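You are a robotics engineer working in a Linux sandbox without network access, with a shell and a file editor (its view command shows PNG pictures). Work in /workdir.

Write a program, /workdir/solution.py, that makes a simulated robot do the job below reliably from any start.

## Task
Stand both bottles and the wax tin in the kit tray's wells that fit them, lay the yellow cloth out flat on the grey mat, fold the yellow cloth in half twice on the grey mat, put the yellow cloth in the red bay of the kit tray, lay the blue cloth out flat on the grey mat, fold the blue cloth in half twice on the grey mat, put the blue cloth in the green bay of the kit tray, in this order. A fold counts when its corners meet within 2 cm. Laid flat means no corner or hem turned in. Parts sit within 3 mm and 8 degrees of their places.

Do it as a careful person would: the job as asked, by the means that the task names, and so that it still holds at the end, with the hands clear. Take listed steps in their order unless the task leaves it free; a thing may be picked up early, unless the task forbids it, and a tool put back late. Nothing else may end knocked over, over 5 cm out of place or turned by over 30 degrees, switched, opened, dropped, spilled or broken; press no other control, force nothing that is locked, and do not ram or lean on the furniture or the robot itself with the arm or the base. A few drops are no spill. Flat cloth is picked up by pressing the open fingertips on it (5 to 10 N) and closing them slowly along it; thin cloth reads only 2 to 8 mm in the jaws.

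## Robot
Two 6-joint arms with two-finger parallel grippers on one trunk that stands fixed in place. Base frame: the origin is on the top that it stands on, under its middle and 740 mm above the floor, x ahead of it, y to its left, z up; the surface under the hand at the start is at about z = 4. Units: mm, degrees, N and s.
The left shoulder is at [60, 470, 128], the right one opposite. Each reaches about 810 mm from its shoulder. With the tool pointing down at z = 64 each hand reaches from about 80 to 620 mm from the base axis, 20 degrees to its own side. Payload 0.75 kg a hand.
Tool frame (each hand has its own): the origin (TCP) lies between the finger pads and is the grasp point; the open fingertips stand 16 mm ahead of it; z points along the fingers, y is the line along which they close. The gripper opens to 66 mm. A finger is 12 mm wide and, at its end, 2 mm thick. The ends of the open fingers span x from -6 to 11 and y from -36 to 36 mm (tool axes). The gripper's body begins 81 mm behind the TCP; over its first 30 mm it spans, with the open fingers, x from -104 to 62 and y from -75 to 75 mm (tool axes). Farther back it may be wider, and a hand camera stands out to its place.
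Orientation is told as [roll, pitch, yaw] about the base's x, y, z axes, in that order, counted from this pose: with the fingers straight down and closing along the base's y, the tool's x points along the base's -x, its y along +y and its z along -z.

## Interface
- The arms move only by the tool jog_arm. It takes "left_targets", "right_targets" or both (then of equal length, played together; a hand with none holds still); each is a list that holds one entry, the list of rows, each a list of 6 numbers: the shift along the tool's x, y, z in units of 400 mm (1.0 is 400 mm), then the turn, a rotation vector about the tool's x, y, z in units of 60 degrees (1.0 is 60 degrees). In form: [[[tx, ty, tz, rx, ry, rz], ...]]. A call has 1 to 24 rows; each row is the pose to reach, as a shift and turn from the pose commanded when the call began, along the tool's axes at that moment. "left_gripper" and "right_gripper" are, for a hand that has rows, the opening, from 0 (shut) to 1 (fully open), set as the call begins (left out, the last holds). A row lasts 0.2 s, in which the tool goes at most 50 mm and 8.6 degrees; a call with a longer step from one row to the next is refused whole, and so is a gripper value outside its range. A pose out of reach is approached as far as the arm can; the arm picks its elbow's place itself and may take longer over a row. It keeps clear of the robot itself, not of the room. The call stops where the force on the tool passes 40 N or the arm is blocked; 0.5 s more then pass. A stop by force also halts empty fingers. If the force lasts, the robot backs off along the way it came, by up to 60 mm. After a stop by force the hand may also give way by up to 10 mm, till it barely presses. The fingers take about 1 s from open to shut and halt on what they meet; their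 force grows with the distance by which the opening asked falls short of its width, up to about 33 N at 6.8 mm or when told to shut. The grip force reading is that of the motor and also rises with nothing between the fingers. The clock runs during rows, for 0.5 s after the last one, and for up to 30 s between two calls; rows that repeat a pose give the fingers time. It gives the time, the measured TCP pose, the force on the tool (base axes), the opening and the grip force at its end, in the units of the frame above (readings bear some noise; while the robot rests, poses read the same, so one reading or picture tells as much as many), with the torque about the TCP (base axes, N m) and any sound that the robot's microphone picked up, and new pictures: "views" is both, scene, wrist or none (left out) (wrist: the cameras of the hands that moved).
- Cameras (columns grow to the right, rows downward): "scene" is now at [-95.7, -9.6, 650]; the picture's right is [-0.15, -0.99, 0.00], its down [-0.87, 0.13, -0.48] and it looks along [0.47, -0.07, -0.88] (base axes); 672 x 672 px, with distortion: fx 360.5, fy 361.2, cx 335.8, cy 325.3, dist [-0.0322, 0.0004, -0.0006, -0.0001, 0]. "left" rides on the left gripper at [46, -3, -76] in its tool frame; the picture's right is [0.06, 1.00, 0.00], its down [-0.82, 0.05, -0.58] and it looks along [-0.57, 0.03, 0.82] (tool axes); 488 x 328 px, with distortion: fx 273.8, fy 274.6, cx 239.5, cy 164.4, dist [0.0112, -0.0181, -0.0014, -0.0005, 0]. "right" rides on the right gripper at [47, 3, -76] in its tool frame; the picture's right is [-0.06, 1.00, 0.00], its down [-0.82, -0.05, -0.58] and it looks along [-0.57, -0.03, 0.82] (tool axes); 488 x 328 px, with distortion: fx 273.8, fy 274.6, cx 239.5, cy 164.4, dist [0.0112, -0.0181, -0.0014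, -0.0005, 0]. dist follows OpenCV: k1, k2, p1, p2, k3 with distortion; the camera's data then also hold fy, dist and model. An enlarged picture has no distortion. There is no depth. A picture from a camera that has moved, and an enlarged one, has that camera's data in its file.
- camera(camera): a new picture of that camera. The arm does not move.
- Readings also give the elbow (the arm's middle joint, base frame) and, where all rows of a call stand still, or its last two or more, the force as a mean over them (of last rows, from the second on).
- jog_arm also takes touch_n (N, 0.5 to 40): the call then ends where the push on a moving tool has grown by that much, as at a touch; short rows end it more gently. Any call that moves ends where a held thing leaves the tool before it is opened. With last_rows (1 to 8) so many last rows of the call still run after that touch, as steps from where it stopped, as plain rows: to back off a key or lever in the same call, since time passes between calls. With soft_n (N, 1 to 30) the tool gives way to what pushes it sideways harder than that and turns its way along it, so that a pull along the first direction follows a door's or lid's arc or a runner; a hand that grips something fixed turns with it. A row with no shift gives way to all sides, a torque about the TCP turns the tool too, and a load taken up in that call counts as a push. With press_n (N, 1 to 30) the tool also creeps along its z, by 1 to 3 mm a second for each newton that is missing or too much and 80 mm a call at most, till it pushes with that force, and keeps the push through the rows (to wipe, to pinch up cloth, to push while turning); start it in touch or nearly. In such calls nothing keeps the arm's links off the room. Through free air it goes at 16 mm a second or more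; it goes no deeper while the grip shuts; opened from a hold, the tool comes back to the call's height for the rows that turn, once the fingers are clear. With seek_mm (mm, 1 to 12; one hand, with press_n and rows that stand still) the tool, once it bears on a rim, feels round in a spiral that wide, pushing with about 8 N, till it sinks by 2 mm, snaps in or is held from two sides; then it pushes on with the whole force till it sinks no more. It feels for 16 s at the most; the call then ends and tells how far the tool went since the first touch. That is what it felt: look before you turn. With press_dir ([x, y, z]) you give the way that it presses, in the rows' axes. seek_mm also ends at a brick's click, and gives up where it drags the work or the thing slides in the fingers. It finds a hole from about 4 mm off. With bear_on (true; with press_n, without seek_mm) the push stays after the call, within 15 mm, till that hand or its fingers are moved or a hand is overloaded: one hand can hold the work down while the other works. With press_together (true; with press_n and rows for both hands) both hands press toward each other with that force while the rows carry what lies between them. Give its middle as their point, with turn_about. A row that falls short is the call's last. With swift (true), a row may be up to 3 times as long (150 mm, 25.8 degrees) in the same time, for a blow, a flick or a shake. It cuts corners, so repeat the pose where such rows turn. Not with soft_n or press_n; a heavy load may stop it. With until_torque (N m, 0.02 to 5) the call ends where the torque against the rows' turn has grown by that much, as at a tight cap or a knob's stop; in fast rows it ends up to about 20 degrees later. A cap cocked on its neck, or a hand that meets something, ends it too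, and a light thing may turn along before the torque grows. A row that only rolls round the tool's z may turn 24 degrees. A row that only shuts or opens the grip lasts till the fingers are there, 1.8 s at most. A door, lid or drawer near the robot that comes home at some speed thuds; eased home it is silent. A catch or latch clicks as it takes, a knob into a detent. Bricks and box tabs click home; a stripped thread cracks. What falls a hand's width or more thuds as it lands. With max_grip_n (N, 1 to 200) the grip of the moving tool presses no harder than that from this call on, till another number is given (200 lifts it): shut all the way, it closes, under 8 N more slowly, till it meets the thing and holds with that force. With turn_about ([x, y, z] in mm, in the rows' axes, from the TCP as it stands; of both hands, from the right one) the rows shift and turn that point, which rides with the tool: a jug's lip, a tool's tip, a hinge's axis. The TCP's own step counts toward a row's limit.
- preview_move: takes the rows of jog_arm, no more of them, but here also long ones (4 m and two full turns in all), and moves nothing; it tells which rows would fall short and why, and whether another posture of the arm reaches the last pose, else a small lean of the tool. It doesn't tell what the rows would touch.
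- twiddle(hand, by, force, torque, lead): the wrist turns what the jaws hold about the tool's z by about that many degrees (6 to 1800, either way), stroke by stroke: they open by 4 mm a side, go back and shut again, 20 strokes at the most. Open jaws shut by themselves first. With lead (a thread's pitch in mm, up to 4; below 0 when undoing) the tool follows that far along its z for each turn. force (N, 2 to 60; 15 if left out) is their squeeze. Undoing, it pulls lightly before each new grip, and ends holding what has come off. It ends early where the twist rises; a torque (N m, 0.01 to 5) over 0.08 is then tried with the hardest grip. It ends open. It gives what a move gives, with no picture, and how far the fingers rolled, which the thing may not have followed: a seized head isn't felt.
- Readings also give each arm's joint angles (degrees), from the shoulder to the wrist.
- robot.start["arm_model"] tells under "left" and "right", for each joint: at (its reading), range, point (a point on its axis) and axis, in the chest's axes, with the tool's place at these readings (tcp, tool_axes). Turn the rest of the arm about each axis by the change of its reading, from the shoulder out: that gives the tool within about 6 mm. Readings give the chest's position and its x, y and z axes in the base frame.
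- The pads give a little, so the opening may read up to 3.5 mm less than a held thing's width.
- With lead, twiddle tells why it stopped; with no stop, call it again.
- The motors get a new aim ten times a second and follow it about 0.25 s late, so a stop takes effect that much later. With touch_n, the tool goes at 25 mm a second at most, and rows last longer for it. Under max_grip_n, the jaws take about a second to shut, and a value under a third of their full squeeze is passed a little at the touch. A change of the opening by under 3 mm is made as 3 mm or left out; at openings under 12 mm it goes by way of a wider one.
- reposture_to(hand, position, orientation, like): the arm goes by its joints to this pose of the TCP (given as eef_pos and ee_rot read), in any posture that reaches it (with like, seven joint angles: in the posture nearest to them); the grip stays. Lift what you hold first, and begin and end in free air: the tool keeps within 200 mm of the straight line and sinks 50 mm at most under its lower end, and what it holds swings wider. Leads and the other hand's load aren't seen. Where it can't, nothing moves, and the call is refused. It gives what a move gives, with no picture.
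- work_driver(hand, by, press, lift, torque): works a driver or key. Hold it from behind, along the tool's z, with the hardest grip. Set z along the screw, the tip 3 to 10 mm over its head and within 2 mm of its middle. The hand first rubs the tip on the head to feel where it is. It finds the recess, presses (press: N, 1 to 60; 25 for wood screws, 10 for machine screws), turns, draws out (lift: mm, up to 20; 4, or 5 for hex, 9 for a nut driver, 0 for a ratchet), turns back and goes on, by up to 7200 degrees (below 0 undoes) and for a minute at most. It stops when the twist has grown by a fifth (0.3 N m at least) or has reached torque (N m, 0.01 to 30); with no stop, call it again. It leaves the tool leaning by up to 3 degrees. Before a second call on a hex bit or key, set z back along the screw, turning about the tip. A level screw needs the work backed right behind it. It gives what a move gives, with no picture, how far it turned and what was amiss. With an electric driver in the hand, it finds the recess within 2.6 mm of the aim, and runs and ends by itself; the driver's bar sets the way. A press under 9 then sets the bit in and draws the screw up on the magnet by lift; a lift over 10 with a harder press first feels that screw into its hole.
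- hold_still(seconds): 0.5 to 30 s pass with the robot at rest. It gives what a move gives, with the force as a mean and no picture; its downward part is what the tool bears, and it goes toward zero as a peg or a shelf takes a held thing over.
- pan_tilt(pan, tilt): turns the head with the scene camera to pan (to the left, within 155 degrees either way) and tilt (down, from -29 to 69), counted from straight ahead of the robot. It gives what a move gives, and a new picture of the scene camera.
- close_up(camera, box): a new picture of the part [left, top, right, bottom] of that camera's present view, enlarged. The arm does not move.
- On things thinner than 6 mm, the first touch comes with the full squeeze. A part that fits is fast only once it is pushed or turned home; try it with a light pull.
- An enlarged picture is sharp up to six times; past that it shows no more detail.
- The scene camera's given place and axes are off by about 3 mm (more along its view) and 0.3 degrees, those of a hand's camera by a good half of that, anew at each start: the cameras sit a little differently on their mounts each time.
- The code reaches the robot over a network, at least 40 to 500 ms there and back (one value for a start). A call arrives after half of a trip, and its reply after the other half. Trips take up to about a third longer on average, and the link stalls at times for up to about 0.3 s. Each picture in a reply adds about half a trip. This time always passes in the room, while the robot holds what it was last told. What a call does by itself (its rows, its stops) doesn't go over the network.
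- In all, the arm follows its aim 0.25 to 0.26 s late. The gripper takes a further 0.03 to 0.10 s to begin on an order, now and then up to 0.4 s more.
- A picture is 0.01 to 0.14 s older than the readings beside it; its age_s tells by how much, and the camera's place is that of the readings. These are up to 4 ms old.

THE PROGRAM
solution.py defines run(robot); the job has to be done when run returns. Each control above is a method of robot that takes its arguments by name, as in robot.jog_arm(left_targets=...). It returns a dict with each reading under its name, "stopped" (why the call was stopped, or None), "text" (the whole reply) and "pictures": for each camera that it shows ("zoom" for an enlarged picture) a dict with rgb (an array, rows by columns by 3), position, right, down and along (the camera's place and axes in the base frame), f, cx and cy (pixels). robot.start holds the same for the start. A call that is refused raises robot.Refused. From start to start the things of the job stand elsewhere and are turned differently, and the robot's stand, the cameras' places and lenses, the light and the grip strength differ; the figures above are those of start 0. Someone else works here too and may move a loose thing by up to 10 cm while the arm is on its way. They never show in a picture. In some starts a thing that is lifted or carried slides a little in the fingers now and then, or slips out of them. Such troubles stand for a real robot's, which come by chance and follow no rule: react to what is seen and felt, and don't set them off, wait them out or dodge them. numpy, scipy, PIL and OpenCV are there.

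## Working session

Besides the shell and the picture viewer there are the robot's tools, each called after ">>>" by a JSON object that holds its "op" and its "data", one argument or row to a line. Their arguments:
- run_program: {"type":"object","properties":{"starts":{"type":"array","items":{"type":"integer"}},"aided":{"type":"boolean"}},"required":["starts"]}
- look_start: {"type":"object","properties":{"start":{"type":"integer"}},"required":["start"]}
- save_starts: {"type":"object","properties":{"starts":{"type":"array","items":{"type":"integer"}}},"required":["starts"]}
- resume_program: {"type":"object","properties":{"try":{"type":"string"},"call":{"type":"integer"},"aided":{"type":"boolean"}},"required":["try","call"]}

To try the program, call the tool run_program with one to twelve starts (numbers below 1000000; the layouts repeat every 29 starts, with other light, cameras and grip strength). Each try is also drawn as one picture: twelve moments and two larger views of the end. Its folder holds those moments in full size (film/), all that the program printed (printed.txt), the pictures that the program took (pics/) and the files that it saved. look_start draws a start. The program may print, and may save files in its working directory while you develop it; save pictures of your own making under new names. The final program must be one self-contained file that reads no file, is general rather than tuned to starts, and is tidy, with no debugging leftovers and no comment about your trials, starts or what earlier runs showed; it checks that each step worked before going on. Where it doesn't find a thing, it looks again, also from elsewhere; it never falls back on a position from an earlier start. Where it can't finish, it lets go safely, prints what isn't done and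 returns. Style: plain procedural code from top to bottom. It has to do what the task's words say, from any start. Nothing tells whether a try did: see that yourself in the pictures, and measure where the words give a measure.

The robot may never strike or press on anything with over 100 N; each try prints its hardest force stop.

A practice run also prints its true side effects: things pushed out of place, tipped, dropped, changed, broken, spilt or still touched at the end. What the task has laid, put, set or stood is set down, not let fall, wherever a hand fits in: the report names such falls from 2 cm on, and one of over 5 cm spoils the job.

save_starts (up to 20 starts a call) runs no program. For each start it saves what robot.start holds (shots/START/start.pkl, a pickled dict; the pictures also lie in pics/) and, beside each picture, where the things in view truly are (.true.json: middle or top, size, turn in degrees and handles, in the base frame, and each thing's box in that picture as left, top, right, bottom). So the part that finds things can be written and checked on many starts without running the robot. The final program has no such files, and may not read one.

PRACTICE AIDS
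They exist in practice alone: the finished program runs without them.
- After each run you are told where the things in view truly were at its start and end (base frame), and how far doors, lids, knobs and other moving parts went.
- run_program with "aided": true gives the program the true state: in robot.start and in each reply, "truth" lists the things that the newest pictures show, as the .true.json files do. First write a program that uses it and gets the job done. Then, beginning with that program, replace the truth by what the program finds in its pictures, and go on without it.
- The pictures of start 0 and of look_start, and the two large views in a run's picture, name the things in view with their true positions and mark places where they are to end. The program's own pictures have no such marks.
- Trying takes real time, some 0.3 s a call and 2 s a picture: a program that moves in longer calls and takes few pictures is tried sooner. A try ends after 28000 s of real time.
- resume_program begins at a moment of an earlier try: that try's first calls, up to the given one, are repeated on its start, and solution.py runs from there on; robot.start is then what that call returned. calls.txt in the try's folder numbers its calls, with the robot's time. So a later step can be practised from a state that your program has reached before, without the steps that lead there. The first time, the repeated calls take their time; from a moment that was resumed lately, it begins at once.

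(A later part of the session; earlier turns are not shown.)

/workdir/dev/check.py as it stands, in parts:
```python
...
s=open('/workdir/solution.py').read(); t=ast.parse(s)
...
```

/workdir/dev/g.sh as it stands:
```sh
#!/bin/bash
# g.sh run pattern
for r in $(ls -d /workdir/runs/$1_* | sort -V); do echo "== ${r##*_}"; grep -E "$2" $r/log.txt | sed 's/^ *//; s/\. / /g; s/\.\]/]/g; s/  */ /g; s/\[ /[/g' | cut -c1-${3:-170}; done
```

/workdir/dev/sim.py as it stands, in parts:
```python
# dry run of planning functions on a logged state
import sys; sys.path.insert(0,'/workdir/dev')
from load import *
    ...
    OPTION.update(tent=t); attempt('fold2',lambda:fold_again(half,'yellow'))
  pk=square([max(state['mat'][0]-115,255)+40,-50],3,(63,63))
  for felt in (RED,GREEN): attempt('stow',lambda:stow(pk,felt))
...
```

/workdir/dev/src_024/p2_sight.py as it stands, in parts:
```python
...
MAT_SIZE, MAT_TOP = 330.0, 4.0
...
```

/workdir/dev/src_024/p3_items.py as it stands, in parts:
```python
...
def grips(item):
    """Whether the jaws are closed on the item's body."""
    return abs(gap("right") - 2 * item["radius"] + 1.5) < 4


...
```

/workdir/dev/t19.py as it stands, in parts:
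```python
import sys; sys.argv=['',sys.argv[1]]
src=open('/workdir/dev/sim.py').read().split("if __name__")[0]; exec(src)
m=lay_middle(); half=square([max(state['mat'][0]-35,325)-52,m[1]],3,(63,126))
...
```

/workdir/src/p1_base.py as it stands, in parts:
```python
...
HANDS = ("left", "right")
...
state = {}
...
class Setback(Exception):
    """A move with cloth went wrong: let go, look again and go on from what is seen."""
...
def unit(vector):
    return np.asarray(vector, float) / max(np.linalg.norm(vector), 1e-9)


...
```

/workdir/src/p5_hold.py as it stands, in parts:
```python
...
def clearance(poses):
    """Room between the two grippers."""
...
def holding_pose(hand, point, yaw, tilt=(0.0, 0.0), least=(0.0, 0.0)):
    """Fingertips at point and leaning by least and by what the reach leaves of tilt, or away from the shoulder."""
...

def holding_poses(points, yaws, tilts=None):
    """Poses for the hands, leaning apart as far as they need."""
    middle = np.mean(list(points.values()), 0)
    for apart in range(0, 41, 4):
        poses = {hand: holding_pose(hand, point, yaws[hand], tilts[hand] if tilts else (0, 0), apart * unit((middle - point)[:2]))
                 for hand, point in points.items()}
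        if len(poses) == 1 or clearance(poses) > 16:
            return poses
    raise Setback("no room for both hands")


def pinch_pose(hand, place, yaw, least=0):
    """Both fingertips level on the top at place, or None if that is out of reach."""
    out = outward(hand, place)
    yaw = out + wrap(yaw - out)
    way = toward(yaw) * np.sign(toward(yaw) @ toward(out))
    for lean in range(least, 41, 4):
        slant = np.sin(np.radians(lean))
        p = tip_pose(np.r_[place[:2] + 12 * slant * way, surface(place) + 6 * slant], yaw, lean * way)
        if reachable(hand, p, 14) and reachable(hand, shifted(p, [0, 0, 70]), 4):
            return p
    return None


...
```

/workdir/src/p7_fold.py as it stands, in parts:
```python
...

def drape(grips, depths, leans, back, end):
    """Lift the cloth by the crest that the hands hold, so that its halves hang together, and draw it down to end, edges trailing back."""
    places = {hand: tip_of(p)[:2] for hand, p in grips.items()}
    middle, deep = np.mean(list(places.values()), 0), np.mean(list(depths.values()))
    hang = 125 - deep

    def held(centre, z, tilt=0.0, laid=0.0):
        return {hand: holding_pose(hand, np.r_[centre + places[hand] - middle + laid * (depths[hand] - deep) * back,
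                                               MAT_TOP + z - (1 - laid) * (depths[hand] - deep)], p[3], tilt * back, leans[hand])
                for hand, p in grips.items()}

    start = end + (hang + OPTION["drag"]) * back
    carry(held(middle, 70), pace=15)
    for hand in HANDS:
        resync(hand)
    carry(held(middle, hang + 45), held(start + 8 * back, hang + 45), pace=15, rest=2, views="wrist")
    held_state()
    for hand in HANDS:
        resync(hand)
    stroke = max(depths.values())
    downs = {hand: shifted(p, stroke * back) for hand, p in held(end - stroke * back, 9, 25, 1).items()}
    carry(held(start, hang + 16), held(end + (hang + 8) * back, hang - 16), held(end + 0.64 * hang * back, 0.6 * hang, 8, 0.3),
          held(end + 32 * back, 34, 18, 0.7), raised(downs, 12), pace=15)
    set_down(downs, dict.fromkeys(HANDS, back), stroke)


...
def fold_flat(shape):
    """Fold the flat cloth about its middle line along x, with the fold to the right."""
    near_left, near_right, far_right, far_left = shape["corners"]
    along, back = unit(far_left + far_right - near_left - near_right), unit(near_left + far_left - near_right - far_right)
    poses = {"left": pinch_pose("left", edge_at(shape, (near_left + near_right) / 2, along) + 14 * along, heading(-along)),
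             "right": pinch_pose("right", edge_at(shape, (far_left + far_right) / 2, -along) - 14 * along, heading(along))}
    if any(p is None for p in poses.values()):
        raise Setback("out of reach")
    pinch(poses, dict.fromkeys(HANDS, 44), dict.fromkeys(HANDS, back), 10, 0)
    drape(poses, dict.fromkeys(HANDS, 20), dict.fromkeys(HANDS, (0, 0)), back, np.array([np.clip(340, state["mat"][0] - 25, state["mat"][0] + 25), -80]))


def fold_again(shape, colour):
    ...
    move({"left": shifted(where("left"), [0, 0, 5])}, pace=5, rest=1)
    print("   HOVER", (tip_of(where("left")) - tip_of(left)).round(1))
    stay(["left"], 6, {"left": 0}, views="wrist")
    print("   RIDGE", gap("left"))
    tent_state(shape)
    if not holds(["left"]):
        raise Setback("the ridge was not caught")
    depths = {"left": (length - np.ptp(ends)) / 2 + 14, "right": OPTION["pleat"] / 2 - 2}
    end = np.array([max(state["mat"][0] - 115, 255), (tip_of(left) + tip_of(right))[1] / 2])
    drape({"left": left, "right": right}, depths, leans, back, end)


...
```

```bash
cd /workdir; cat > dev/ed.py <<'E'
def sub(f,a,b):
    f='/workdir/'+f; s=open(f).read(); assert s.count(a)==1,(f,a,s.count(a)); open(f,'w').write(s.replace(a,b))
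def between(f,a,b,new):
    f='/workdir/'+f; s=open(f).read(); i=s.index(a); j=s.index(b,i) if b else len(s); open(f,'w').write(s[:i]+new+s[j:])
E
python3 - <<'E'
import sys; sys.path.insert(0,'/workdir/dev')
from ed import *
between('src/p5_hold.py','def holding_poses(','def pinch_pose','''def holding_poses(points, yaws, tilts=None, least=0):
    """Poses for both hands, leaning apart by least, or as far as they need."""
    middle = np.mean(list(points.values()), 0)
    for apart in range(least, 45, 4):
        poses = {hand: holding_pose(hand, point, yaws[hand], tilts[hand] if tilts else (0, 0), apart * unit((middle - point)[:2]))
                 for hand, point in points.items()}
        if clearance(poses) > 16:
            return poses
    raise Setback("no room for both hands")


''')
f='src/p7_fold.py'
between(f,'        return {hand: holding_pose(hand, np.r_[centre','    start = end','''        lower = {hand: (depths[hand] - deep) * np.r_[laid * back, laid - 1] for hand in HANDS}
        return holding_poses({hand: np.r_[centre + places[hand] - middle, MAT_TOP + z] + lower[hand] for hand in HANDS},
                             {hand: p[3] for hand, p in grips.items()}, dict.fromkeys(HANDS, tilt * back), lean)

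''')
sub(f,'def drape(grips, depths, leans, back','def drape(grips, depths, lean, back')
sub(f,'dict.fromkeys(HANDS, (0, 0)), back','0, back')
sub(f,'depths, leans, back, end)\n\n','depths, 32, back, end)\n\n')
sub(f,'max(state["mat"][0] - 115, 255)','285')
sub('dev/sim.py',"max(state['mat'][0]-115,255)+40","325")
E
dev/build.sh dev/keys.py dev/resume.py dev/common.py dev/log1.py dev/e19.py; for k in 8 10 5; do python3 dev/sim.py $k | cut -c1-220 | tail -n +2; done
```

```text
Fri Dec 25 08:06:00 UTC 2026
undefined: set()
[394.11 -12.27  -0.02]
iron clear 44 rows 173 cpu 1.1 [] 
fold1 clear 26 rows 138 cpu 0.8 [] 
iron clear 44 rows 164 cpu 1.0 [] 
fold1 clear 30 rows 142 cpu 0.7 [] 
iron clear 44 rows 163 cpu 0.8 [] 
fold1 clear 32 rows 136 cpu 0.8 [] 
fold2 clear 23 rows 149 cpu 0.6 [('left', array([273.,   8.,  37., -87.,  28., -31.]), array([-61.,  18.,  40.]), 220), ('left', array([273.,   8.,  33., -87.,  28., -31.]), array([-62.,  17.,  42.]), 220)] 
fold2 clear 21 rows 154 cpu 0.6 [] 
fold2 clear 24 rows 147 cpu 0.7 [] 
stow clear 361 rows 85 cpu 0.3 [] 
stow clear 361 rows 96 cpu 0.2 [] 
unfold 1.969628133141125
unfold clear 19 rows 156 cpu 0.7 [] 
unfold2 clear 229 rows 128 cpu 0.4 [] 
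[341.11 -59.08  -0.09]
iron clear 44 rows 172 cpu 1.0 [] 
fold1 clear 23 rows 138 cpu 0.8 [] 
iron clear 44 rows 173 cpu 0.9 [] 
fold1 clear 42 rows 139 cpu 0.9 [] 
iron clear 44 rows 163 cpu 0.9 [] 
fold1 clear 27 rows 144 cpu 0.9 [] 
fold2 clear 29 rows 152 cpu 0.7 [] 
fold2 clear 21 rows 156 cpu 0.7 [] 
fold2 clear 24 rows 149 cpu 0.5 [] 
stow clear 361 rows 90 cpu 0.2 [] 
stow clear 361 rows 93 cpu 0.2 [] 
unfold 1.8638142253690848
unfold clear 16 rows 154 cpu 0.9 [] 
unfold2 clear 230 rows 127 cpu 0.6 [] 
[389.19 -10.23  -0.13]
iron clear 44 rows 173 cpu 1.0 [] 
fold1 clear 27 rows 138 cpu 0.8 [] 
iron clear 44 rows 164 cpu 1.0 [] 
fold1 clear 30 rows 141 cpu 1.0 [] 
iron clear 44 rows 163 cpu 0.9 [] 
fold1 clear 17 rows 137 cpu 0.8 [] 
fold2 clear 29 rows 150 cpu 0.7 [] 
fold2 clear 21 rows 155 cpu 0.8 [] 
fold2 clear 24 rows 146 cpu 0.7 [] 
stow clear 361 rows 86 cpu 0.2 [] 
stow clear 361 rows 98 cpu 0.3 [] 
unfold 1.9726562617052084
unfold clear 19 rows 156 cpu 0.8 [] 
unfold2 clear 230 rows 127 cpu 0.5 [] 
```

>>> {"op": "run_program", "data": {
  "starts": [12,13,14,15,16,17,18,19,20,21,22,23],
  "aided": true
}}

```text
start 12: the program ran to its end; ended at 1168 s after 599 calls; force stops 0; side effects: none; picture: runs/025_start12/film.png
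truly, at the start (base frame, mm): white polish bottle middle [405.0, -539.0, 55.0], turned -21.0 degrees; lemon oil bottle middle [279.0, -538.0, 43.0], turned 147.0 degrees; wax tin middle [188.0, -621.0, 17.0], turned 179.0 degrees; yellow cloth middle [280.0, 316.0, 14.0], its own corners [[263.0, 318.0, 1.0], [214.0, 227.0, 1.0], [335.0, 208.0, 1.0], [362.0, 419.0, 6.0]], 42% lying open; grey mat top [395.0, -10.0, 4.0], turned -90.0 degrees; red bay of the kit tray top [316.0, -297.0, 5.0], turned -90.0 degrees; blue cloth middle [510.0, 235.0, 15.0], its own corners [[419.0, 253.0, 1.0], [499.0, 224.0, 1.0], [618.0, 220.0, 1.0], [534.0, 346.0, 1.0]], 33% lying open; green bay of the kit tray top [493.0, -297.0, 5.0], turned -90.0 degrees; kit tray middle [405.0, -330.0, 12.0], turned -90.0 degrees
truly, at the end (base frame, mm): white polish bottle middle [405.0, -539.0, 55.0], turned -21.0 degrees; lemon oil bottle middle [279.0, -538.0, 43.0], turned 147.0 degrees; wax tin middle [188.0, -621.0, 17.0], turned 179.0 degrees; yellow cloth middle [387.0, -28.0, 6.0], its own corners [[269.0, 86.0, 16.0], [294.0, -133.0, 5.0], [510.0, -141.0, 7.0], [491.0, 96.0, 5.0]], 93% lying open; grey mat top [395.0, -10.0, 4.0], turned -90.0 degrees; red bay of the kit tray top [315.0, -299.0, 5.0], turned -90.0 degrees; blue cloth middle [509.0, 235.0, 14.0], its own corners [[418.0, 253.0, 1.0], [499.0, 224.0, 1.0], [619.0, 220.0, 1.0], [534.0, 346.0, 1.0]], 33% lying open; green bay of the kit tray top [492.0, -299.0, 5.0], turned -90.0 degrees; kit tray middle [404.0, -332.0, 12.0], turned -90.0 degrees

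start 13: the program ran to its end; ended at 787 s after 458 calls; force stops 0; side effects: none; picture: runs/025_start13/film.png
truly, at the start (base frame, mm): white polish bottle middle [220.0, -589.0, 55.0], turned -39.0 degrees; lemon oil bottle middle [290.0, -532.0, 43.0], turned -8.0 degrees; wax tin middle [329.0, -600.0, 17.0], turned 152.0 degrees; yellow cloth middle [273.0, 299.0, 15.0], its own corners [[258.0, 315.0, 1.0], [217.0, 215.0, 1.0], [292.0, 184.0, 11.0], [368.0, 399.0, 5.0]], 44% lying open; grey mat top [395.0, -10.0, 4.0], turned -90.0 degrees; red bay of the kit tray top [316.0, -297.0, 5.0], turned -90.0 degrees; blue cloth middle [520.0, 306.0, 16.0], its own corners [[442.0, 343.0, 2.0], [501.0, 289.0, 1.0], [606.0, 250.0, 1.0], [504.0, 292.0, 40.0]], 23% lying open; green bay of the kit tray top [493.0, -297.0, 5.0], turned -90.0 degrees; kit tray middle [405.0, -330.0, 12.0], turned -90.0 degrees
truly, at the end (base frame, mm): white polish bottle middle [220.0, -589.0, 55.0], turned -39.0 degrees; lemon oil bottle middle [290.0, -532.0, 43.0], turned -8.0 degrees; wax tin middle [329.0, -600.0, 17.0], turned 152.0 degrees; yellow cloth middle [386.0, -26.0, 6.0], its own corners [[504.0, -152.0, 16.0], [261.0, -150.0, 18.0], [259.0, 96.0, 5.0], [509.0, 94.0, 5.0]], 96% lying open; grey mat top [395.0, -10.0, 4.0], turned -90.0 degrees; red bay of the kit tray top [316.0, -297.0, 5.0], turned -90.0 degrees; blue cloth middle [520.0, 306.0, 16.0], its own corners [[442.0, 343.0, 2.0], [501.0, 289.0, 1.0], [606.0, 250.0, 1.0], [504.0, 292.0, 40.0]], 23% lying open; green bay of the kit tray top [493.0, -297.0, 5.0], turned -90.0 degrees; kit tray middle [405.0, -330.0, 12.0], turned -90.0 degrees

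start 14: the program ran to its end; ended at 1011 s after 536 calls; force stops 0; side effects: none; picture: runs/025_start14/film.png
truly, at the start (base frame, mm): white polish bottle middle [304.0, -510.0, 55.0], turned -163.0 degrees; lemon oil bottle middle [645.0, -479.0, 43.0], turned -46.0 degrees; wax tin middle [391.0, -517.0, 17.0], turned 105.0 degrees; yellow cloth middle [293.0, 279.0, 17.0], its own corners [[267.0, 314.0, 3.0], [214.0, 245.0, 11.0], [300.0, 170.0, 29.0], [387.0, 344.0, 6.0]], 34% lying open; grey mat top [395.0, -10.0, 4.0], turned -90.0 degrees; red bay of the kit tray top [316.0, -297.0, 5.0], turned -90.0 degrees; blue cloth middle [546.0, 258.0, 14.0], its own corners [[462.0, 303.0, 1.0], [519.0, 263.0, 1.0], [629.0, 185.0, 2.0], [550.0, 251.0, 18.0]], 30% lying open; green bay of the kit tray top [493.0, -297.0, 5.0], turned -90.0 degrees
truly, at the end (base frame, mm): white polish bottle middle [304.0, -510.0, 55.0], turned -163.0 degrees; lemon oil bottle middle [645.0, -479.0, 43.0], turned -46.0 degrees; wax tin middle [391.0, -517.0, 17.0], turned 105.0 degrees; yellow cloth middle [318.0, -309.0, 11.0], its own corners [[257.0, -251.0, 6.0], [279.0, -244.0, 16.0], [276.0, -235.0, 12.0], [246.0, -289.0, 15.0]], 28% lying open; grey mat top [395.0, -10.0, 4.0], turned -90.0 degrees; red bay of the kit tray top [316.0, -297.0, 5.0], turned -90.0 degrees; blue cloth middle [356.0, 204.0, 5.0], its own corners [[350.0, 272.0, 23.0], [355.0, 277.0, 16.0], [367.0, 291.0, 9.0], [367.0, 244.0, 14.0]], 27% lying open; green bay of the kit tray top [493.0, -297.0, 5.0], turned -90.0 degrees; kit tray middle [405.0, -330.0, 12.0], turned -90.0 degrees

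start 15: the program ran to its end; ended at 896 s after 540 calls; force stops 1, the hardest at 40 N; side effects: none; picture: runs/025_start15/film.png
truly, at the start (base frame, mm): white polish bottle middle [236.0, -507.0, 55.0], turned -173.0 degrees; lemon oil bottle middle [401.0, -556.0, 43.0], turned -155.0 degrees; wax tin middle [533.0, -612.0, 17.0], turned 37.0 degrees; yellow cloth middle [288.0, 262.0, 16.0], its own corners [[279.0, 277.0, 1.0], [233.0, 183.0, 2.0], [297.0, 148.0, 6.0], [399.0, 329.0, 6.0]], 38% lying open; grey mat top [395.0, -10.0, 4.0], turned -90.0 degrees; red bay of the kit tray top [316.0, -297.0, 5.0], turned -90.0 degrees; blue cloth middle [534.0, 257.0, 16.0], its own corners [[443.0, 283.0, 9.0], [519.0, 241.0, 1.0], [612.0, 205.0, 1.0], [583.0, 367.0, 1.0]], 32% lying open; green bay of the kit tray top [493.0, -297.0, 5.0], turned -90.0 degrees; kit tray middle [405.0, -330.0, 12.0], turned -90.0 degrees
truly, at the end (base frame, mm): white polish bottle middle [236.0, -507.0, 55.0], turned -173.0 degrees; lemon oil bottle middle [401.0, -556.0, 43.0], turned -155.0 degrees; wax tin middle [533.0, -612.0, 17.0], turned 37.0 degrees; yellow cloth middle [322.0, -309.0, 11.0], its own corners [[267.0, -240.0, 6.0], [290.0, -233.0, 18.0], [290.0, -235.0, 22.0], [247.0, -281.0, 11.0]], 28% lying open; grey mat top [395.0, -10.0, 4.0], turned -90.0 degrees; red bay of the kit tray top [316.0, -297.0, 5.0], turned -90.0 degrees; blue cloth middle [326.0, 54.0, 13.0], its own corners [[401.0, -34.0, 8.0], [230.0, -37.0, 8.0], [374.0, -12.0, 5.0], [393.0, 203.0, 21.0]], 46% lying open; green bay of the kit tray top [493.0, -297.0, 5.0], turned -90.0 degrees; kit tray middle [405.0, -330.0, 12.0], turned -90.0 degrees

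start 16: the program ran to its end; ended at 1246 s after 719 calls; force stops 1, the hardest at 40 N; side effects: none; picture: runs/025_start16/film.png
truly, at the start (base frame, mm): white polish bottle middle [330.0, -574.0, 55.0], turned -25.0 degrees; lemon oil bottle middle [612.0, -540.0, 43.0], turned 111.0 degrees; wax tin middle [439.0, -522.0, 17.0], turned 77.0 degrees; yellow cloth middle [260.0, 235.0, 15.0], its own corners [[265.0, 234.0, 1.0], [210.0, 145.0, 19.0], [293.0, 134.0, 5.0], [335.0, 342.0, 4.0]], 41% lying open; grey mat top [395.0, -10.0, 4.0], turned -90.0 degrees; red bay of the kit tray top [316.0, -297.0, 5.0], turned -90.0 degrees; blue cloth middle [528.0, 283.0, 15.0], its own corners [[436.0, 294.0, 1.0], [515.0, 271.0, 1.0], [635.0, 257.0, 2.0], [547.0, 393.0, 1.0]], 33% lying open; green bay of the kit tray top [493.0, -297.0, 5.0], turned -90.0 degrees
truly, at the end (base frame, mm): white polish bottle middle [330.0, -574.0, 55.0], turned -25.0 degrees; lemon oil bottle middle [612.0, -540.0, 43.0], turned 111.0 degrees; wax tin middle [439.0, -522.0, 17.0], turned 77.0 degrees; yellow cloth middle [319.0, -302.0, 11.0], its own corners [[240.0, -287.0, 6.0], [277.0, -246.0, 16.0], [258.0, -236.0, 13.0], [260.0, -248.0, 9.0]], 28% lying open; grey mat top [395.0, -10.0, 4.0], turned -90.0 degrees; red bay of the kit tray top [316.0, -297.0, 5.0], turned -90.0 degrees; blue cloth middle [392.0, -56.0, 6.0], its own corners [[257.0, 65.0, 5.0], [511.0, 73.0, 12.0], [519.0, -171.0, 17.0], [296.0, -165.0, 14.0]], 97% lying open; green bay of the kit tray top [493.0, -297.0, 5.0], turned -90.0 degrees; kit tray middle [405.0, -330.0, 12.0], turned -90.0 degrees

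start 17: the program ran to its end; ended at 863 s after 430 calls; force stops 0; side effects: ck yellow is still touched; picture: runs/025_start17/film.png
truly, at the start (base frame, mm): white polish bottle middle [212.0, -498.0, 55.0], turned 177.0 degrees; lemon oil bottle middle [401.0, -567.0, 43.0], turned 147.0 degrees; wax tin middle [512.0, -588.0, 17.0], turned -54.0 degrees; yellow cloth middle [265.0, 265.0, 17.0], its own corners [[260.0, 268.0, 6.0], [202.0, 200.0, 8.0], [380.0, 186.0, 1.0], [310.0, 384.0, 3.0]], 44% lying open; grey mat top [395.0, -10.0, 4.0], turned -90.0 degrees; red bay of the kit tray top [317.0, -297.0, 5.0], turned -90.0 degrees; blue cloth middle [559.0, 259.0, 14.0], its own corners [[470.0, 262.0, 1.0], [539.0, 251.0, 1.0], [660.0, 229.0, 1.0], [599.0, 368.0, 1.0]], 31% lying open; green bay of the kit tray top [494.0, -297.0, 5.0], turned -90.0 degrees; kit tray middle [405.0, -330.0, 12.0], turned -90.0 degrees
truly, at the end (base frame, mm): white polish bottle middle [212.0, -498.0, 55.0], turned 177.0 degrees; lemon oil bottle middle [401.0, -567.0, 43.0], turned 147.0 degrees; wax tin middle [512.0, -588.0, 17.0], turned -54.0 degrees; yellow cloth middle [244.0, -437.0, 211.0], its own corners [[191.0, -445.0, 140.0], [198.0, -441.0, 149.0], [175.0, -437.0, 176.0], [199.0, -459.0, 153.0]], 9% lying open; grey mat top [395.0, -10.0, 4.0], turned -90.0 degrees; red bay of the kit tray top [317.0, -296.0, 5.0], turned -90.0 degrees; blue cloth middle [559.0, 259.0, 14.0], its own corners [[470.0, 262.0, 1.0], [539.0, 251.0, 1.0], [660.0, 229.0, 1.0], [599.0, 368.0, 1.0]], 31% lying open; green bay of the kit tray top [494.0, -296.0, 5.0], turned -90.0 degrees; kit tray middle [405.0, -330.0, 12.0], turned -90.0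 degrees

start 18: the program ran to its end; ended at 1388 s after 673 calls; force stops 1, the hardest at 40 N; side effects: none; picture: runs/025_start18/film.png
truly, at the start (base frame, mm): white polish bottle middle [183.0, -629.0, 55.0], turned -166.0 degrees; lemon oil bottle middle [346.0, -612.0, 43.0], turned -6.0 degrees; wax tin middle [273.0, -608.0, 17.0], turned -137.0 degrees; yellow cloth middle [240.0, 190.0, 17.0], its own corners [[232.0, 207.0, 1.0], [185.0, 121.0, 1.0], [230.0, 79.0, 5.0], [340.0, 218.0, 2.0]], 37% lying open; grey mat top [345.0, -60.0, 4.0], turned -90.0 degrees; red bay of the kit tray top [266.0, -347.0, 5.0], turned -90.0 degrees; blue cloth middle [519.0, 258.0, 16.0], its own corners [[426.0, 276.0, 1.0], [498.0, 256.0, 1.0], [610.0, 209.0, 1.0], [585.0, 344.0, 1.0]], 28% lying open; green bay of the kit tray top [443.0, -347.0, 5.0], turned -90.0 degrees; kit tray middle [355.0, -380.0, 12.0], turned -90.0 degrees
truly, at the end (base frame, mm): white polish bottle middle [183.0, -629.0, 55.0], turned -166.0 degrees; lemon oil bottle middle [346.0, -612.0, 43.0], turned -6.0 degrees; wax tin middle [273.0, -608.0, 17.0], turned -137.0 degrees; yellow cloth middle [269.0, -391.0, 15.0], its own corners [[199.0, -343.0, 12.0], [243.0, -319.0, 10.0], [225.0, -323.0, 6.0], [204.0, -363.0, 14.0]], 24% lying open; grey mat top [345.0, -60.0, 4.0], turned -90.0 degrees; red bay of the kit tray top [266.0, -347.0, 5.0], turned -90.0 degrees; blue cloth middle [415.0, -32.0, 10.0], its own corners [[402.0, 31.0, 18.0], [475.0, -170.0, 16.0], [273.0, -84.0, 15.0], [403.0, 105.0, 9.0]], 68% lying open; green bay of the kit tray top [443.0, -347.0, 5.0], turned -90.0 degrees; kit tray middle [355.0, -380.0, 12.0], turned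 -90.0 degrees

start 19: the program ran to its end; ended at 933 s after 456 calls; force stops 0; side effects: none; picture: runs/025_start19/film.png
truly, at the start (base frame, mm): white polish bottle middle [460.0, -548.0, 55.0], turned -28.0 degrees; lemon oil bottle middle [241.0, -519.0, 43.0], turned 64.0 degrees; wax tin middle [304.0, -610.0, 17.0], turned 73.0 degrees; yellow cloth middle [264.0, 232.0, 16.0], its own corners [[250.0, 256.0, 1.0], [188.0, 167.0, 1.0], [256.0, 114.0, 5.0], [360.0, 283.0, 1.0]], 42% lying open; grey mat top [395.0, -10.0, 4.0], turned -90.0 degrees; red bay of the kit tray top [316.0, -297.0, 5.0], turned -90.0 degrees; blue cloth middle [533.0, 283.0, 15.0], its own corners [[443.0, 285.0, 2.0], [517.0, 274.0, 1.0], [645.0, 262.0, 1.0], [550.0, 276.0, 40.0]], 26% lying open; green bay of the kit tray top [493.0, -297.0, 5.0], turned -90.0 degrees; kit tray middle [405.0, -330.0, 12.0], turned -90.0 degrees
truly, at the end (base frame, mm): white polish bottle middle [460.0, -548.0, 55.0], turned -28.0 degrees; lemon oil bottle middle [241.0, -519.0, 43.0], turned 64.0 degrees; wax tin middle [304.0, -610.0, 17.0], turned 73.0 degrees; yellow cloth middle [320.0, -297.0, 11.0], its own corners [[248.0, -238.0, 12.0], [279.0, -225.0, 6.0], [267.0, -244.0, 6.0], [268.0, -265.0, 9.0]], 27% lying open; grey mat top [395.0, -10.0, 4.0], turned -90.0 degrees; red bay of the kit tray top [316.0, -297.0, 5.0], turned -90.0 degrees; blue cloth middle [451.0, -52.0, 26.0], its own corners [[420.0, -50.0, 7.0], [455.0, -50.0, 6.0], [468.0, -33.0, 14.0], [480.0, -3.0, 49.0]], 19% lying open; green bay of the kit tray top [493.0, -297.0, 5.0], turned -90.0 degrees; kit tray middle [405.0, -330.0, 12.0], turned -90.0 degrees

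start 20: the program ran to its end; ended at 584 s after 278 calls; force stops 0; side effects: none; picture: runs/025_start20/film.png
truly, at the start (base frame, mm): white polish bottle middle [473.0, -546.0, 55.0], turned 60.0 degrees; lemon oil bottle middle [273.0, -523.0, 43.0], turned 104.0 degrees; wax tin middle [291.0, -631.0, 17.0], turned 109.0 degrees; yellow cloth middle [295.0, 266.0, 13.0], its own corners [[274.0, 288.0, 1.0], [206.0, 199.0, 2.0], [308.0, 142.0, 8.0], [383.0, 300.0, 1.0]], 46% lying open; grey mat top [395.0, -10.0, 4.0], turned -90.0 degrees; red bay of the kit tray top [316.0, -297.0, 5.0], turned -90.0 degrees; blue cloth middle [549.0, 322.0, 14.0], its own corners [[464.0, 313.0, 1.0], [540.0, 304.0, 1.0], [669.0, 346.0, 2.0], [570.0, 426.0, 2.0]], 30% lying open; green bay of the kit tray top [493.0, -297.0, 5.0], turned -90.0 degrees; kit tray middle [405.0, -330.0, 12.0], turned -90.0 degrees
truly, at the end (base frame, mm): white polish bottle middle [473.0, -546.0, 55.0], turned 60.0 degrees; lemon oil bottle middle [273.0, -523.0, 43.0], turned 104.0 degrees; yellow cloth middle [401.0, -42.0, 5.0], its own corners [[527.0, 70.0, 5.0], [510.0, -173.0, 5.0], [272.0, -142.0, 11.0], [290.0, 88.0, 20.0]], 95% lying open; grey mat top [395.0, -10.0, 4.0], turned -90.0 degrees; red bay of the kit tray top [316.0, -297.0, 5.0], turned -90.0 degrees; blue cloth middle [549.0, 322.0, 14.0], its own corners [[464.0, 313.0, 1.0], [540.0, 304.0, 1.0], [669.0, 346.0, 2.0], [570.0, 426.0, 2.0]], 30% lying open; green bay of the kit tray top [493.0, -297.0, 5.0], turned -90.0 degrees; kit tray middle [405.0, -330.0, 12.0], turned -90.0 degrees

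start 21: the program ran to its end; ended at 941 s after 574 calls; force stops 0; side effects: none; picture: runs/025_start21/film.png
truly, at the start (base frame, mm): white polish bottle middle [574.0, -512.0, 55.0], turned -140.0 degrees; lemon oil bottle middle [305.0, -588.0, 43.0], turned -49.0 degrees; wax tin middle [431.0, -608.0, 17.0], turned 58.0 degrees; yellow cloth middle [257.0, 263.0, 15.0], its own corners [[253.0, 271.0, 1.0], [189.0, 185.0, 1.0], [251.0, 157.0, 1.0], [359.0, 331.0, 7.0]], 40% lying open; grey mat top [395.0, -10.0, 4.0], turned -90.0 degrees; red bay of the kit tray top [316.0, -297.0, 5.0], turned -90.0 degrees; blue cloth middle [517.0, 254.0, 15.0], its own corners [[429.0, 282.0, 2.0], [498.0, 243.0, 1.0], [598.0, 210.0, 1.0], [573.0, 358.0, 1.0]], 30% lying open; green bay of the kit tray top [493.0, -297.0, 5.0], turned -90.0 degrees
truly, at the end (base frame, mm): lemon oil bottle middle [305.0, -588.0, 43.0], turned -49.0 degrees; wax tin middle [431.0, -608.0, 17.0], turned 58.0 degrees; yellow cloth middle [386.0, -25.0, 6.0], its own corners [[497.0, 99.0, 8.0], [501.0, -135.0, 11.0], [264.0, -143.0, 16.0], [274.0, 102.0, 8.0]], 93% lying open; grey mat top [395.0, -10.0, 4.0], turned -90.0 degrees; red bay of the kit tray top [317.0, -297.0, 5.0], turned -90.0 degrees; blue cloth middle [517.0, 254.0, 15.0], its own corners [[429.0, 282.0, 2.0], [498.0, 243.0, 1.0], [598.0, 210.0, 1.0], [573.0, 358.0, 1.0]], 30% lying open; green bay of the kit tray top [494.0, -297.0, 5.0], turned -90.0 degrees; kit tray middle [405.0, -331.0, 12.0], turned -90.0 degrees

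start 22: the program ran to its end; ended at 630 s after 340 calls; force stops 0; side effects: none; picture: runs/025_start22/film.png
truly, at the start (base frame, mm): white polish bottle middle [226.0, -611.0, 55.0], turned 67.0 degrees; lemon oil bottle middle [460.0, -612.0, 43.0], turned 111.0 degrees; wax tin middle [330.0, -631.0, 17.0], turned 150.0 degrees; yellow cloth middle [206.0, 195.0, 17.0], its own corners [[212.0, 196.0, 1.0], [148.0, 108.0, 1.0], [247.0, 93.0, 8.0], [287.0, 298.0, 5.0]], 38% lying open; grey mat top [345.0, -60.0, 4.0], turned -90.0 degrees; red bay of the kit tray top [266.0, -347.0, 5.0], turned -90.0 degrees; blue cloth middle [495.0, 240.0, 15.0], its own corners [[413.0, 293.0, 1.0], [477.0, 244.0, 1.0], [605.0, 187.0, 1.0], [565.0, 323.0, 1.0]], 32% lying open; green bay of the kit tray top [443.0, -347.0, 5.0], turned -90.0 degrees; kit tray middle [355.0, -380.0, 12.0], turned -90.0 degrees
truly, at the end (base frame, mm): white polish bottle middle [226.0, -611.0, 55.0], turned 67.0 degrees; wax tin middle [330.0, -631.0, 17.0], turned 150.0 degrees; yellow cloth middle [379.0, -41.0, 5.0], its own corners [[508.0, 91.0, 5.0], [489.0, -146.0, 5.0], [252.0, -169.0, 9.0], [257.0, 78.0, 9.0]], 94% lying open; grey mat top [345.0, -60.0, 4.0], turned -90.0 degrees; red bay of the kit tray top [266.0, -347.0, 5.0], turned -90.0 degrees; blue cloth middle [495.0, 240.0, 15.0], its own corners [[413.0, 293.0, 1.0], [477.0, 244.0, 1.0], [605.0, 187.0, 1.0], [565.0, 323.0, 1.0]], 32% lying open; green bay of the kit tray top [443.0, -347.0, 5.0], turned -90.0 degrees; kit tray middle [355.0, -380.0, 12.0], turned -90.0 degrees

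start 23: the program ran to its end; ended at 939 s after 538 calls; force stops 0; side effects: none; picture: runs/025_start23/film.png
truly, at the start (base frame, mm): white polish bottle middle [337.0, -605.0, 55.0], turned 33.0 degrees; lemon oil bottle middle [207.0, -578.0, 43.0], turned 178.0 degrees; wax tin middle [423.0, -527.0, 17.0], turned 137.0 degrees; yellow cloth middle [249.0, 249.0, 15.0], its own corners [[236.0, 269.0, 1.0], [178.0, 184.0, 1.0], [225.0, 163.0, 27.0], [367.0, 307.0, 6.0]], 39% lying open; grey mat top [395.0, -10.0, 4.0], turned -90.0 degrees; red bay of the kit tray top [316.0, -297.0, 5.0], turned -90.0 degrees; blue cloth middle [580.0, 253.0, 16.0], its own corners [[500.0, 300.0, 1.0], [561.0, 261.0, 1.0], [674.0, 196.0, 1.0], [575.0, 258.0, 45.0]], 24% lying open; green bay of the kit tray top [493.0, -297.0, 5.0], turned -90.0 degrees; kit tray middle [405.0, -330.0, 12.0], turned -90.0 degrees
truly, at the end (base frame, mm): white polish bottle middle [337.0, -605.0, 55.0], turned 33.0 degrees; lemon oil bottle middle [207.0, -578.0, 43.0], turned 178.0 degrees; wax tin middle [423.0, -527.0, 17.0], turned 137.0 degrees; yellow cloth middle [313.0, -329.0, 11.0], its own corners [[245.0, -277.0, 23.0], [262.0, -274.0, 10.0], [268.0, -279.0, 24.0], [240.0, -286.0, 6.0]], 26% lying open; grey mat top [395.0, -10.0, 4.0], turned -90.0 degrees; red bay of the kit tray top [316.0, -297.0, 5.0], turned -90.0 degrees; blue cloth middle [350.0, 169.0, 14.0], its own corners [[346.0, 243.0, 31.0], [392.0, 35.0, 9.0], [371.0, 273.0, 9.0], [367.0, 244.0, 23.0]], 30% lying open; green bay of the kit tray top [493.0, -297.0, 5.0], turned -90.0 degrees; kit tray middle [405.0, -330.0, 12.0], turned -90.0 degrees
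```

```bash
cd /workdir; dev/g.sh 025 "CASE|OWN (one|two|bay)|GIVEUP|SETBACK|GRIP|RIDGE|Error" 130 | sed 's/ drag=80//; s/ open=66 bite=40 flip=0//'
```

```text
== start12
CASE 12 yellow crimp=0 pleat=40 tent=22 surplus=24 centre=3
SETBACK stopped in row 8 (left hand): the held thing left the tool; the commanded pose is now the measured one
OWN one [[235, 18, 17], [229, 17, 5], [482, 33, 5], [487, 36, 5]] t=241 [13, 6]
RIDGE 6.5
GRIP [[-66, 34], [-116, 19], [101, 33], [67, 45]] [74, 118, 106, 80] [142, 162, 156, 149]
OWN two [[345, 38, 9], [408, -132, 12], [440, -84, 5], [350, 39, 7]] t=307 181
CASE 12 yellow crimp=8 pleat=40 tent=40 surplus=36 centre=99
OWN one [[242, 29, 19], [260, 24, 6], [496, 15, 5], [489, 25, 5]] t=554 [23, 12]
CASE 12 yellow crimp=0 pleat=40 tent=22 surplus=48 centre=3
GIVEUP the yellow cloth would not lie flat
== start13
CASE 13 yellow crimp=8 pleat=40 tent=22 surplus=36 centre=3
OWN one [[258, 36, 9], [257, 32, 6], [508, -3, 5], [509, 0, 6]] t=258 [5, 3]
RIDGE 5.9
GRIP [[-58, 40], [-94, 37], [105, 5], [75, 29]] [71, 102, 105, 80] [138, 152, 148, 145]
SETBACK out of reach
CASE 13 yellow crimp=0 pleat=40 tent=40 surplus=48 centre=99
GIVEUP the yellow cloth would not lie flat
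== start14
CASE 14 yellow crimp=0 pleat=40 tent=22 surplus=48 centre=99
OWN one [[244, 24, 27], [248, 18, 11], [494, 28, 5], [492, 25, 18]] t=355 [18, 13]
RIDGE 3.6
GRIP [[-47, 49], [-76, 34], [82, 35], [49, 34]] [67, 83, 89, 60] [146, 144, 151, 135]
OWN two [[333, 7, 5], [361, -18, 14], [368, -10, 5], [316, 6, 17]] t=423 56
OWN bay [[257, -254, 6], [279, -247, 16], [276, -238, 12], [246, -292, 15]] t=457 62
CASE 14 blue crimp=8 pleat=40 tent=40 surplus=24 centre=3
OWN one [[251, 19, 13], [241, 22, 5], [488, 22, 10], [498, 18, 14]] t=907 [13, 11]
RIDGE 2.7
GRIP [[-67, 11], [-102, 12], [94, 15], [86, 15]] [68, 103, 95, 87] [122, 145, 137, 132]
OWN two [[319, 20, 5], [348, 45, 7], [347, 38, 11], [335, 41, 20]] t=969 38
== start15
CASE 15 yellow crimp=8 pleat=40 tent=40 surplus=24 centre=99
OWN one [[224, 6, 23], [228, 6, 5], [481, 23, 9], [473, 42, 9]] t=401 [18, 21]
RIDGE 3.1
GRIP [[-84, 5], [-102, -4], [96, 19], [67, 36]] [84, 102, 98, 76] [130, 138, 136, 135]
OWN two [[363, 40, 5], [381, 26, 15], [380, 27, 21], [338, 51, 9]] t=457 50
OWN bay [[259, -236, 6], [282, -229, 18], [282, -231, 22], [239, -277, 11]] t=488 65
CASE 15 blue crimp=0 pleat=40 tent=22 surplus=36 centre=3
OWN one [[229, 23, 11], [232, 18, 8], [484, 31, 6], [483, 32, 7]] t=805 [7, 2]
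RIDGE 2.8
GRIP [[-68, 39], [-98, 19], [97, 29], [55, 40]] [79, 100, 101, 68] [148, 149, 154, 143]
OWN two [[349, 19, 7], [378, 1, 7], [378, -1, 13], [342, 17, 6]] t=862 41
== start16
CASE 16 yellow crimp=0 pleat=40 tent=40 surplus=36 centre=3
OWN one [[239, 21, 11], [236, 17, 5], [478, 17, 10], [493, 32, 6]] t=385 [8, 22]
RIDGE 2.8
GRIP [[-48, 25], [-86, 27], [87, 12], [56, 29]] [54, 90, 88, 64] [124, 144, 135, 132]
OWN two [[307, 25, 7], [334, 36, 11], [343, 16, 13], [303, 35, 5]] t=440 45
OWN bay [[260, -250, 9], [258, -238, 13], [277, -248, 16], [240, -289, 6]] t=470 56
CASE 16 blue crimp=8 pleat=40 tent=22 surplus=48 centre=3
OWN one [[250, 30, 5], [248, 26, 5], [493, 4, 12], [501, 25, 9]] t=725 [4, 23]
CASE 16 blue crimp=0 pleat=40 tent=40 surplus=24 centre=3
GIVEUP the blue cloth would not lie flat
== start17
CASE 17 yellow crimp=8 pleat=40 tent=40 surplus=48 centre=3
OWN one [[233, 22, 14], [237, 19, 5], [480, 12, 5], [485, 36, 5]] t=325 [10, 25]
CASE 17 yellow crimp=0 pleat=40 tent=22 surplus=24 centre=3
OWN one [[242, 24, 10], [230, 17, 5], [478, 25, 5], [489, 22, 8]] t=761 [15, 12]
RIDGE 2.7
GRIP [[-67, 31], [-102, 20], [92, 33], [75, 41]] [73, 103, 98, 86] [138, 152, 147, 144]
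OWN two [[319, 45, 5], [353, 45, 7], [345, 40, 7], [329, 48, 20]] t=825 34
OWN bay [[194, -462, 154], [186, -449, 140], [192, -445, 149], [170, -439, 176]] t=861 41
== start18
CASE 18 yellow crimp=0 pleat=52 tent=22 surplus=24 centre=3
OWN one [[212, 31, 11], [213, 21, 9], [468, 28, 8], [469, 27, 9]] t=343 [10, 2]
RIDGE 2.7
GRIP [[-87, 29], [-112, 12], [82, 37], [65, 31]] [91, 112, 90, 72] [146, 151, 149, 135]
OWN two [[355, -6, 5], [368, -22, 5], [335, 23, 9], [321, 15, 6]] t=413 60
OWN bay [[230, -328, 6], [248, -324, 10], [204, -348, 12], [209, -368, 14]] t=450 59
CASE 18 blue crimp=8 pleat=52 tent=40 surplus=36 centre=3
OWN one [[218, 19, 14], [207, 27, 8], [461, 28, 5], [466, 24, 8]] t=736 [15, 7]
RIDGE 0.0
GRIP [[-63, 4], [-90, 7], [126, -3], [110, -9]] [63, 90, 126, 110] [119, 140, 139, 123]
SETBACK the ridge was not caught
CASE 18 blue crimp=0 pleat=52 tent=22 surplus=48 centre=99
GIVEUP the blue cloth would not lie flat
== start19
CASE 19 yellow crimp=8 pleat=52 tent=22 surplus=36 centre=3
OWN one [[239, 27, 11], [243, 26, 9], [500, 28, 10], [489, 31, 6]] t=351 [5, 12]
RIDGE 4.0
GRIP [[-84, 18], [-102, 17], [74, 33], [51, 25]] [86, 103, 82, 57] [137, 147, 145, 128]
OWN two [[331, 4, 5], [348, -4, 5], [326, 24, 10], [308, 15, 8]] t=421 44
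OWN bay [[272, -248, 6], [284, -229, 6], [253, -242, 12], [273, -269, 9]] t=458 42
CASE 19 blue crimp=0 pleat=52 tent=40 surplus=48 centre=3
OWN one [[248, 35, 6], [251, 31, 5], [508, 21, 5], [493, 17, 18]] t=871 [5, 20]
RIDGE 2.8
GRIP [[-70, 20], [-74, 20], [62, 30], [45, 13]] [73, 77, 69, 47] [127, 129, 132, 110]
SETBACK out of reach
== start20
CASE 20 yellow crimp=0 pleat=52 tent=22 surplus=48 centre=3
GIVEUP the yellow cloth would not lie flat
== start21
CASE 21 yellow crimp=8 pleat=52 tent=40 surplus=24 centre=3
OWN one [[251, 22, 23], [244, 9, 19], [490, 28, 10], [488, 22, 8]] t=459 [15, 7]
RIDGE 2.3
GRIP [[-114, -18], [-118, -36], [88, 0], [82, -9]] [115, 123, 88, 83] [134, 129, 129, 118]
SETBACK out of reach
CASE 21 yellow crimp=0 pleat=52 tent=22 surplus=36 centre=99
GIVEUP the yellow cloth would not lie flat
== start22
CASE 22 yellow crimp=0 pleat=52 tent=40 surplus=36 centre=99
GIVEUP the yellow cloth would not lie flat
== start23
CASE 23 yellow crimp=8 pleat=52 tent=40 surplus=48 centre=99
OWN one [[258, 24, 13], [249, 24, 5], [498, 4, 5], [501, 7, 22]] t=290 [12, 18]
RIDGE 3.1
GRIP [[-48, 17], [-87, 19], [97, 0], [93, -2]] [51, 89, 97, 93] [119, 145, 119, 115]
OWN two [[316, 16, 5], [351, 4, 16], [353, -15, 5], [346, -13, 20]] t=351 48
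OWN bay [[240, -286, 6], [245, -277, 23], [262, -274, 10], [268, -279, 24]] t=383 34
CASE 23 blue crimp=0 pleat=52 tent=22 surplus=24 centre=3
SETBACK the cloth was not caught
OWN one [[245, 18, 5], [234, 11, 5], [483, 25, 5], [497, 24, 7]] t=851 [13, 14]
RIDGE 3.1
GRIP [[-75, 15], [-104, 8], [74, 25], [78, 30]] [76, 104, 78, 84] [132, 148, 129, 135]
OWN two [[341, 25, 6], [373, 22, 5], [354, 23, 5], [349, 30, 12]] t=905 32
```

```bash
cd /workdir; dev/g.sh 025 "TENT|HOVER" 110 | sed 's/\[\[.*//' | tr '\n' ' ' | sed 's/==/\n/g'; echo; grep -n -A22 "FOLD2" runs/025_start17/log.txt | cut -c1-190 | tail -12;  grep -n -B8 -A3 "HOVER" runs/025_start17/log.txt | cut -c1-190; python3 dev/st.py 25 fold_again 205 "[0,-6,-5,-4,-3,-2,-1]" 17 15:1 14:1 18:0 19:0
```

```text
 start12 TENT [361.0, -87.0, 24.0] S 13 off -2.0  TENT [363.0, -92.0, 31.0] S 19 off -3.8  TENT [359.0, -97.0, 29.0] S 23 off -1.5  HOVER [2 -2.3 3.6] 
 start13 TENT [369.0, -95.0, 27.0] S 21 off -0.8  TENT [368.0, -103.0, 29.0] S 32 off -0.3  HOVER [1.9 -2.1 4.4] 
 start14 TENT [368.0, -84.0, 24.0] S 15 off 4.8  TENT [371.0, -107.0, 30.0] S 30 off 1.4  TENT [371.0, -120.0, 31.0] S 37 off 0.2  TENT [371.0, -129.0, 30.0] S 41 off 0.6  HOVER [1.1 -1.2 3.8] TENT [368.0, -87.0, 45.0] S 23 off -1.3  HOVER [0.7 -0.8 3.3] 
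 start15 TENT [362.0, -84.0, 46.0] S 23 off 6.4  HOVER [1.7 -1.8 4.2] TENT [359.0, -90.0, 26.0] S 12 off 2.7  TENT [363.0, -106.0, 30.0] S 29 off 3.0  TENT [367.0, -112.0, 30.0] S 34 off 0.1  HOVER [0.5 -1.4 4.2] 
 start16 TENT [369.0, -83.0, 47.0] S 16 off -0.3  TENT [369.0, -100.0, 49.0] S 40 off 1.5  HOVER [0.7 -2.6 3.4] 
 start17 TENT [365.0, -88.0, 27.0] S 17 off -1.7  TENT [366.0, -91.0, 31.0] S 20 off -1.8  HOVER [1 -2.4 2.6] 
 start18 TENT [339.0, -86.0, 25.0] S 6 off 3.0  TENT [343.0, -98.0, 29.0] S 15 off -0.9  TENT [342.0, -104.0, 29.0] S 18 off 0.4  TENT [342.0, -110.0, 29.0] S 20 off 0.7  HOVER [1.8 -2.1 3.2] TENT [340.0, -75.0, 47.0] S 28 off -4.1  TENT [336.0, -79.0, 49.0] S 32 off -2.4  HOVER [0.3 -1.7 2.3] 
 start19 TENT [365.0, -83.0, 26.0] S 17 off 7.2  TENT [374.0, -94.0, 29.0] S 30 off -1.2  TENT [374.0, -101.0, 29.0] S 35 off -0.6  HOVER [2.9 -1.2 5.7] TENT [370.0, -82.0, 46.0] S 27 off 6.7  TENT [377.0, -98.0, 48.0] S 49 off 5.7  TENT [384.0, -99.0, 54.0] S 55 off 0.2  HOVER [2.2 -1.8 5.2] 
 start20 
 start21 TENT [368.0, -86.0, 45.0] S 40 off 9.6  TENT [379.0, -84.0, 52.0] S 54 off 5.2  TENT [385.0, -84.0, 47.0] S 57 off 1.3  HOVER [0.8 0.7 1.9] 
 start22 
 start23 TENT [376.0, -91.0, 46.0] S 41 off -13.7  TENT [373.0, -95.0, 47.0] S 43 off -8.7  TENT [373.0, -99.0, 48.0] S 43 off -6.8  HOVER [-0.1 -0.2 2.6] TENT [368.0, -91.0, 24.0] S 23 off -1.2  HOVER [2.9 -0.6 2.9] 
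442-#382 attempt>fold_again>settle>move  t=779.6 w=4 |r n1 [365.3 -96.7  40.4 -86.9  -1.9  31.7] F[0.8, 1.9, -5.8] g2.1/5.4
443-#383 attempt>fold_again>scene_zoom close_up t=None w=2 zoom:20
444-   TENT [365.0, -88.0, 27.0] S 17 off -1.7 [[-114, 98], [-129, 95], [108, 102], [116, 95]]
445-#384 attempt>fold_again>carry>move  t=781.3 w=4 |r n1 [366.  -99.4  44.1 -86.8  -1.6  31.9] F[8.5, 7.2, -3.4] g1.9/6.0
446-#385 attempt>fold_again>scene_zoom close_up t=None w=2 zoom:21
447-   TENT [366.0, -91.0, 31.0] S 20 off -1.8 [[-113, 100], [-128, 95], [105, 105], [114, 98]]
448-#386 attempt>fold_again>travel  t=786.0 w=12 |l n16 [357.2   8.5  89.1 -87.4   0.8 -31.7] F[-5.8, 8.0, 0.7] g65.9/0.1
449-#387 fold_again>touch_down>descend>move  t=787.3 w=3 |l n1 [362.2   3.8  57.  -87.5   1.8 -32.7] F[1.4, 0.7, 3.4] g65.9/0.0
450-#388 fold_again>touch_down>descend>move  t=788.7 w=4 |l n2 [359.2   7.2  32.2 -86.8   1.7 -31.8] F[-3.0, 3.6, 2.6] g65.9/0.0
451-#389 attempt>fold_again>touch_down>move  t=790.3 w=4 |l n3 [360.1   4.3  23.4 -86.8   1.8 -32.3] F[-0.3, 1.3, 8.8] g65.9/0.1
452-#390 fold_again>touch_down>press>stay  t=791.7 w=4 |l n3 [360.1   4.4  23.3 -86.9   1.8 -32.2] F[-2.8, 3.3, 6.2] g65.9/0.4
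453-#391 fold_again>touch_down>press>stay  t=793.0 w=4 |l n2 [360.1   4.4  23.3 -86.8   1.9 -32.2] F[-2.2, 3.4, 5.2] g65.9/0.8
447-   TENT [366.0, -91.0, 31.0] S 20 off -1.8 [[-113, 100], [-128, 95], [105, 105], [114, 98]]
448-#386 attempt>fold_again>travel  t=786.0 w=12 |l n16 [357.2   8.5  89.1 -87.4   0.8 -31.7] F[-5.8, 8.0, 0.7] g65.9/0.1
449-#387 fold_again>touch_down>descend>move  t=787.3 w=3 |l n1 [362.2   3.8  57.  -87.5   1.8 -32.7] F[1.4, 0.7, 3.4] g65.9/0.0
450-#388 fold_again>touch_down>descend>move  t=788.7 w=4 |l n2 [359.2   7.2  32.2 -86.8   1.7 -31.8] F[-3.0, 3.6, 2.6] g65.9/0.0
451-#389 attempt>fold_again>touch_down>move  t=790.3 w=4 |l n3 [360.1   4.3  23.4 -86.8   1.8 -32.3] F[-0.3, 1.3, 8.8] g65.9/0.1
452-#390 fold_again>touch_down>press>stay  t=791.7 w=4 |l n3 [360.1   4.4  23.3 -86.9   1.8 -32.2] F[-2.8, 3.3, 6.2] g65.9/0.4
453-#391 fold_again>touch_down>press>stay  t=793.0 w=4 |l n2 [360.1   4.4  23.3 -86.8   1.9 -32.2] F[-2.2, 3.4, 5.2] g65.9/0.8
454-#392 attempt>fold_again>move  t=794.2 w=4 |l n2 [360.    4.7  23.4 -86.6   1.8 -32. ] F[0.4, 0.9, 2.1] g65.9/0.1
455:   HOVER [ 1.  -2.4  2.6]
456-#393 attempt>fold_again>stay  t=797.9 w=13 left:9 |l n6 [357.6   3.7  23.7 -87.2   1.4 -32.1] F[-1.4, 1.4, 1.6] g2.7/33.4
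457-   RIDGE 2.7
458-#394 attempt>fold_again>tent_state>scene_zoom close_up t=None w=2 zoom:22
17 7
15:1 8
14:1 6
18:0 9
19:0 8
```

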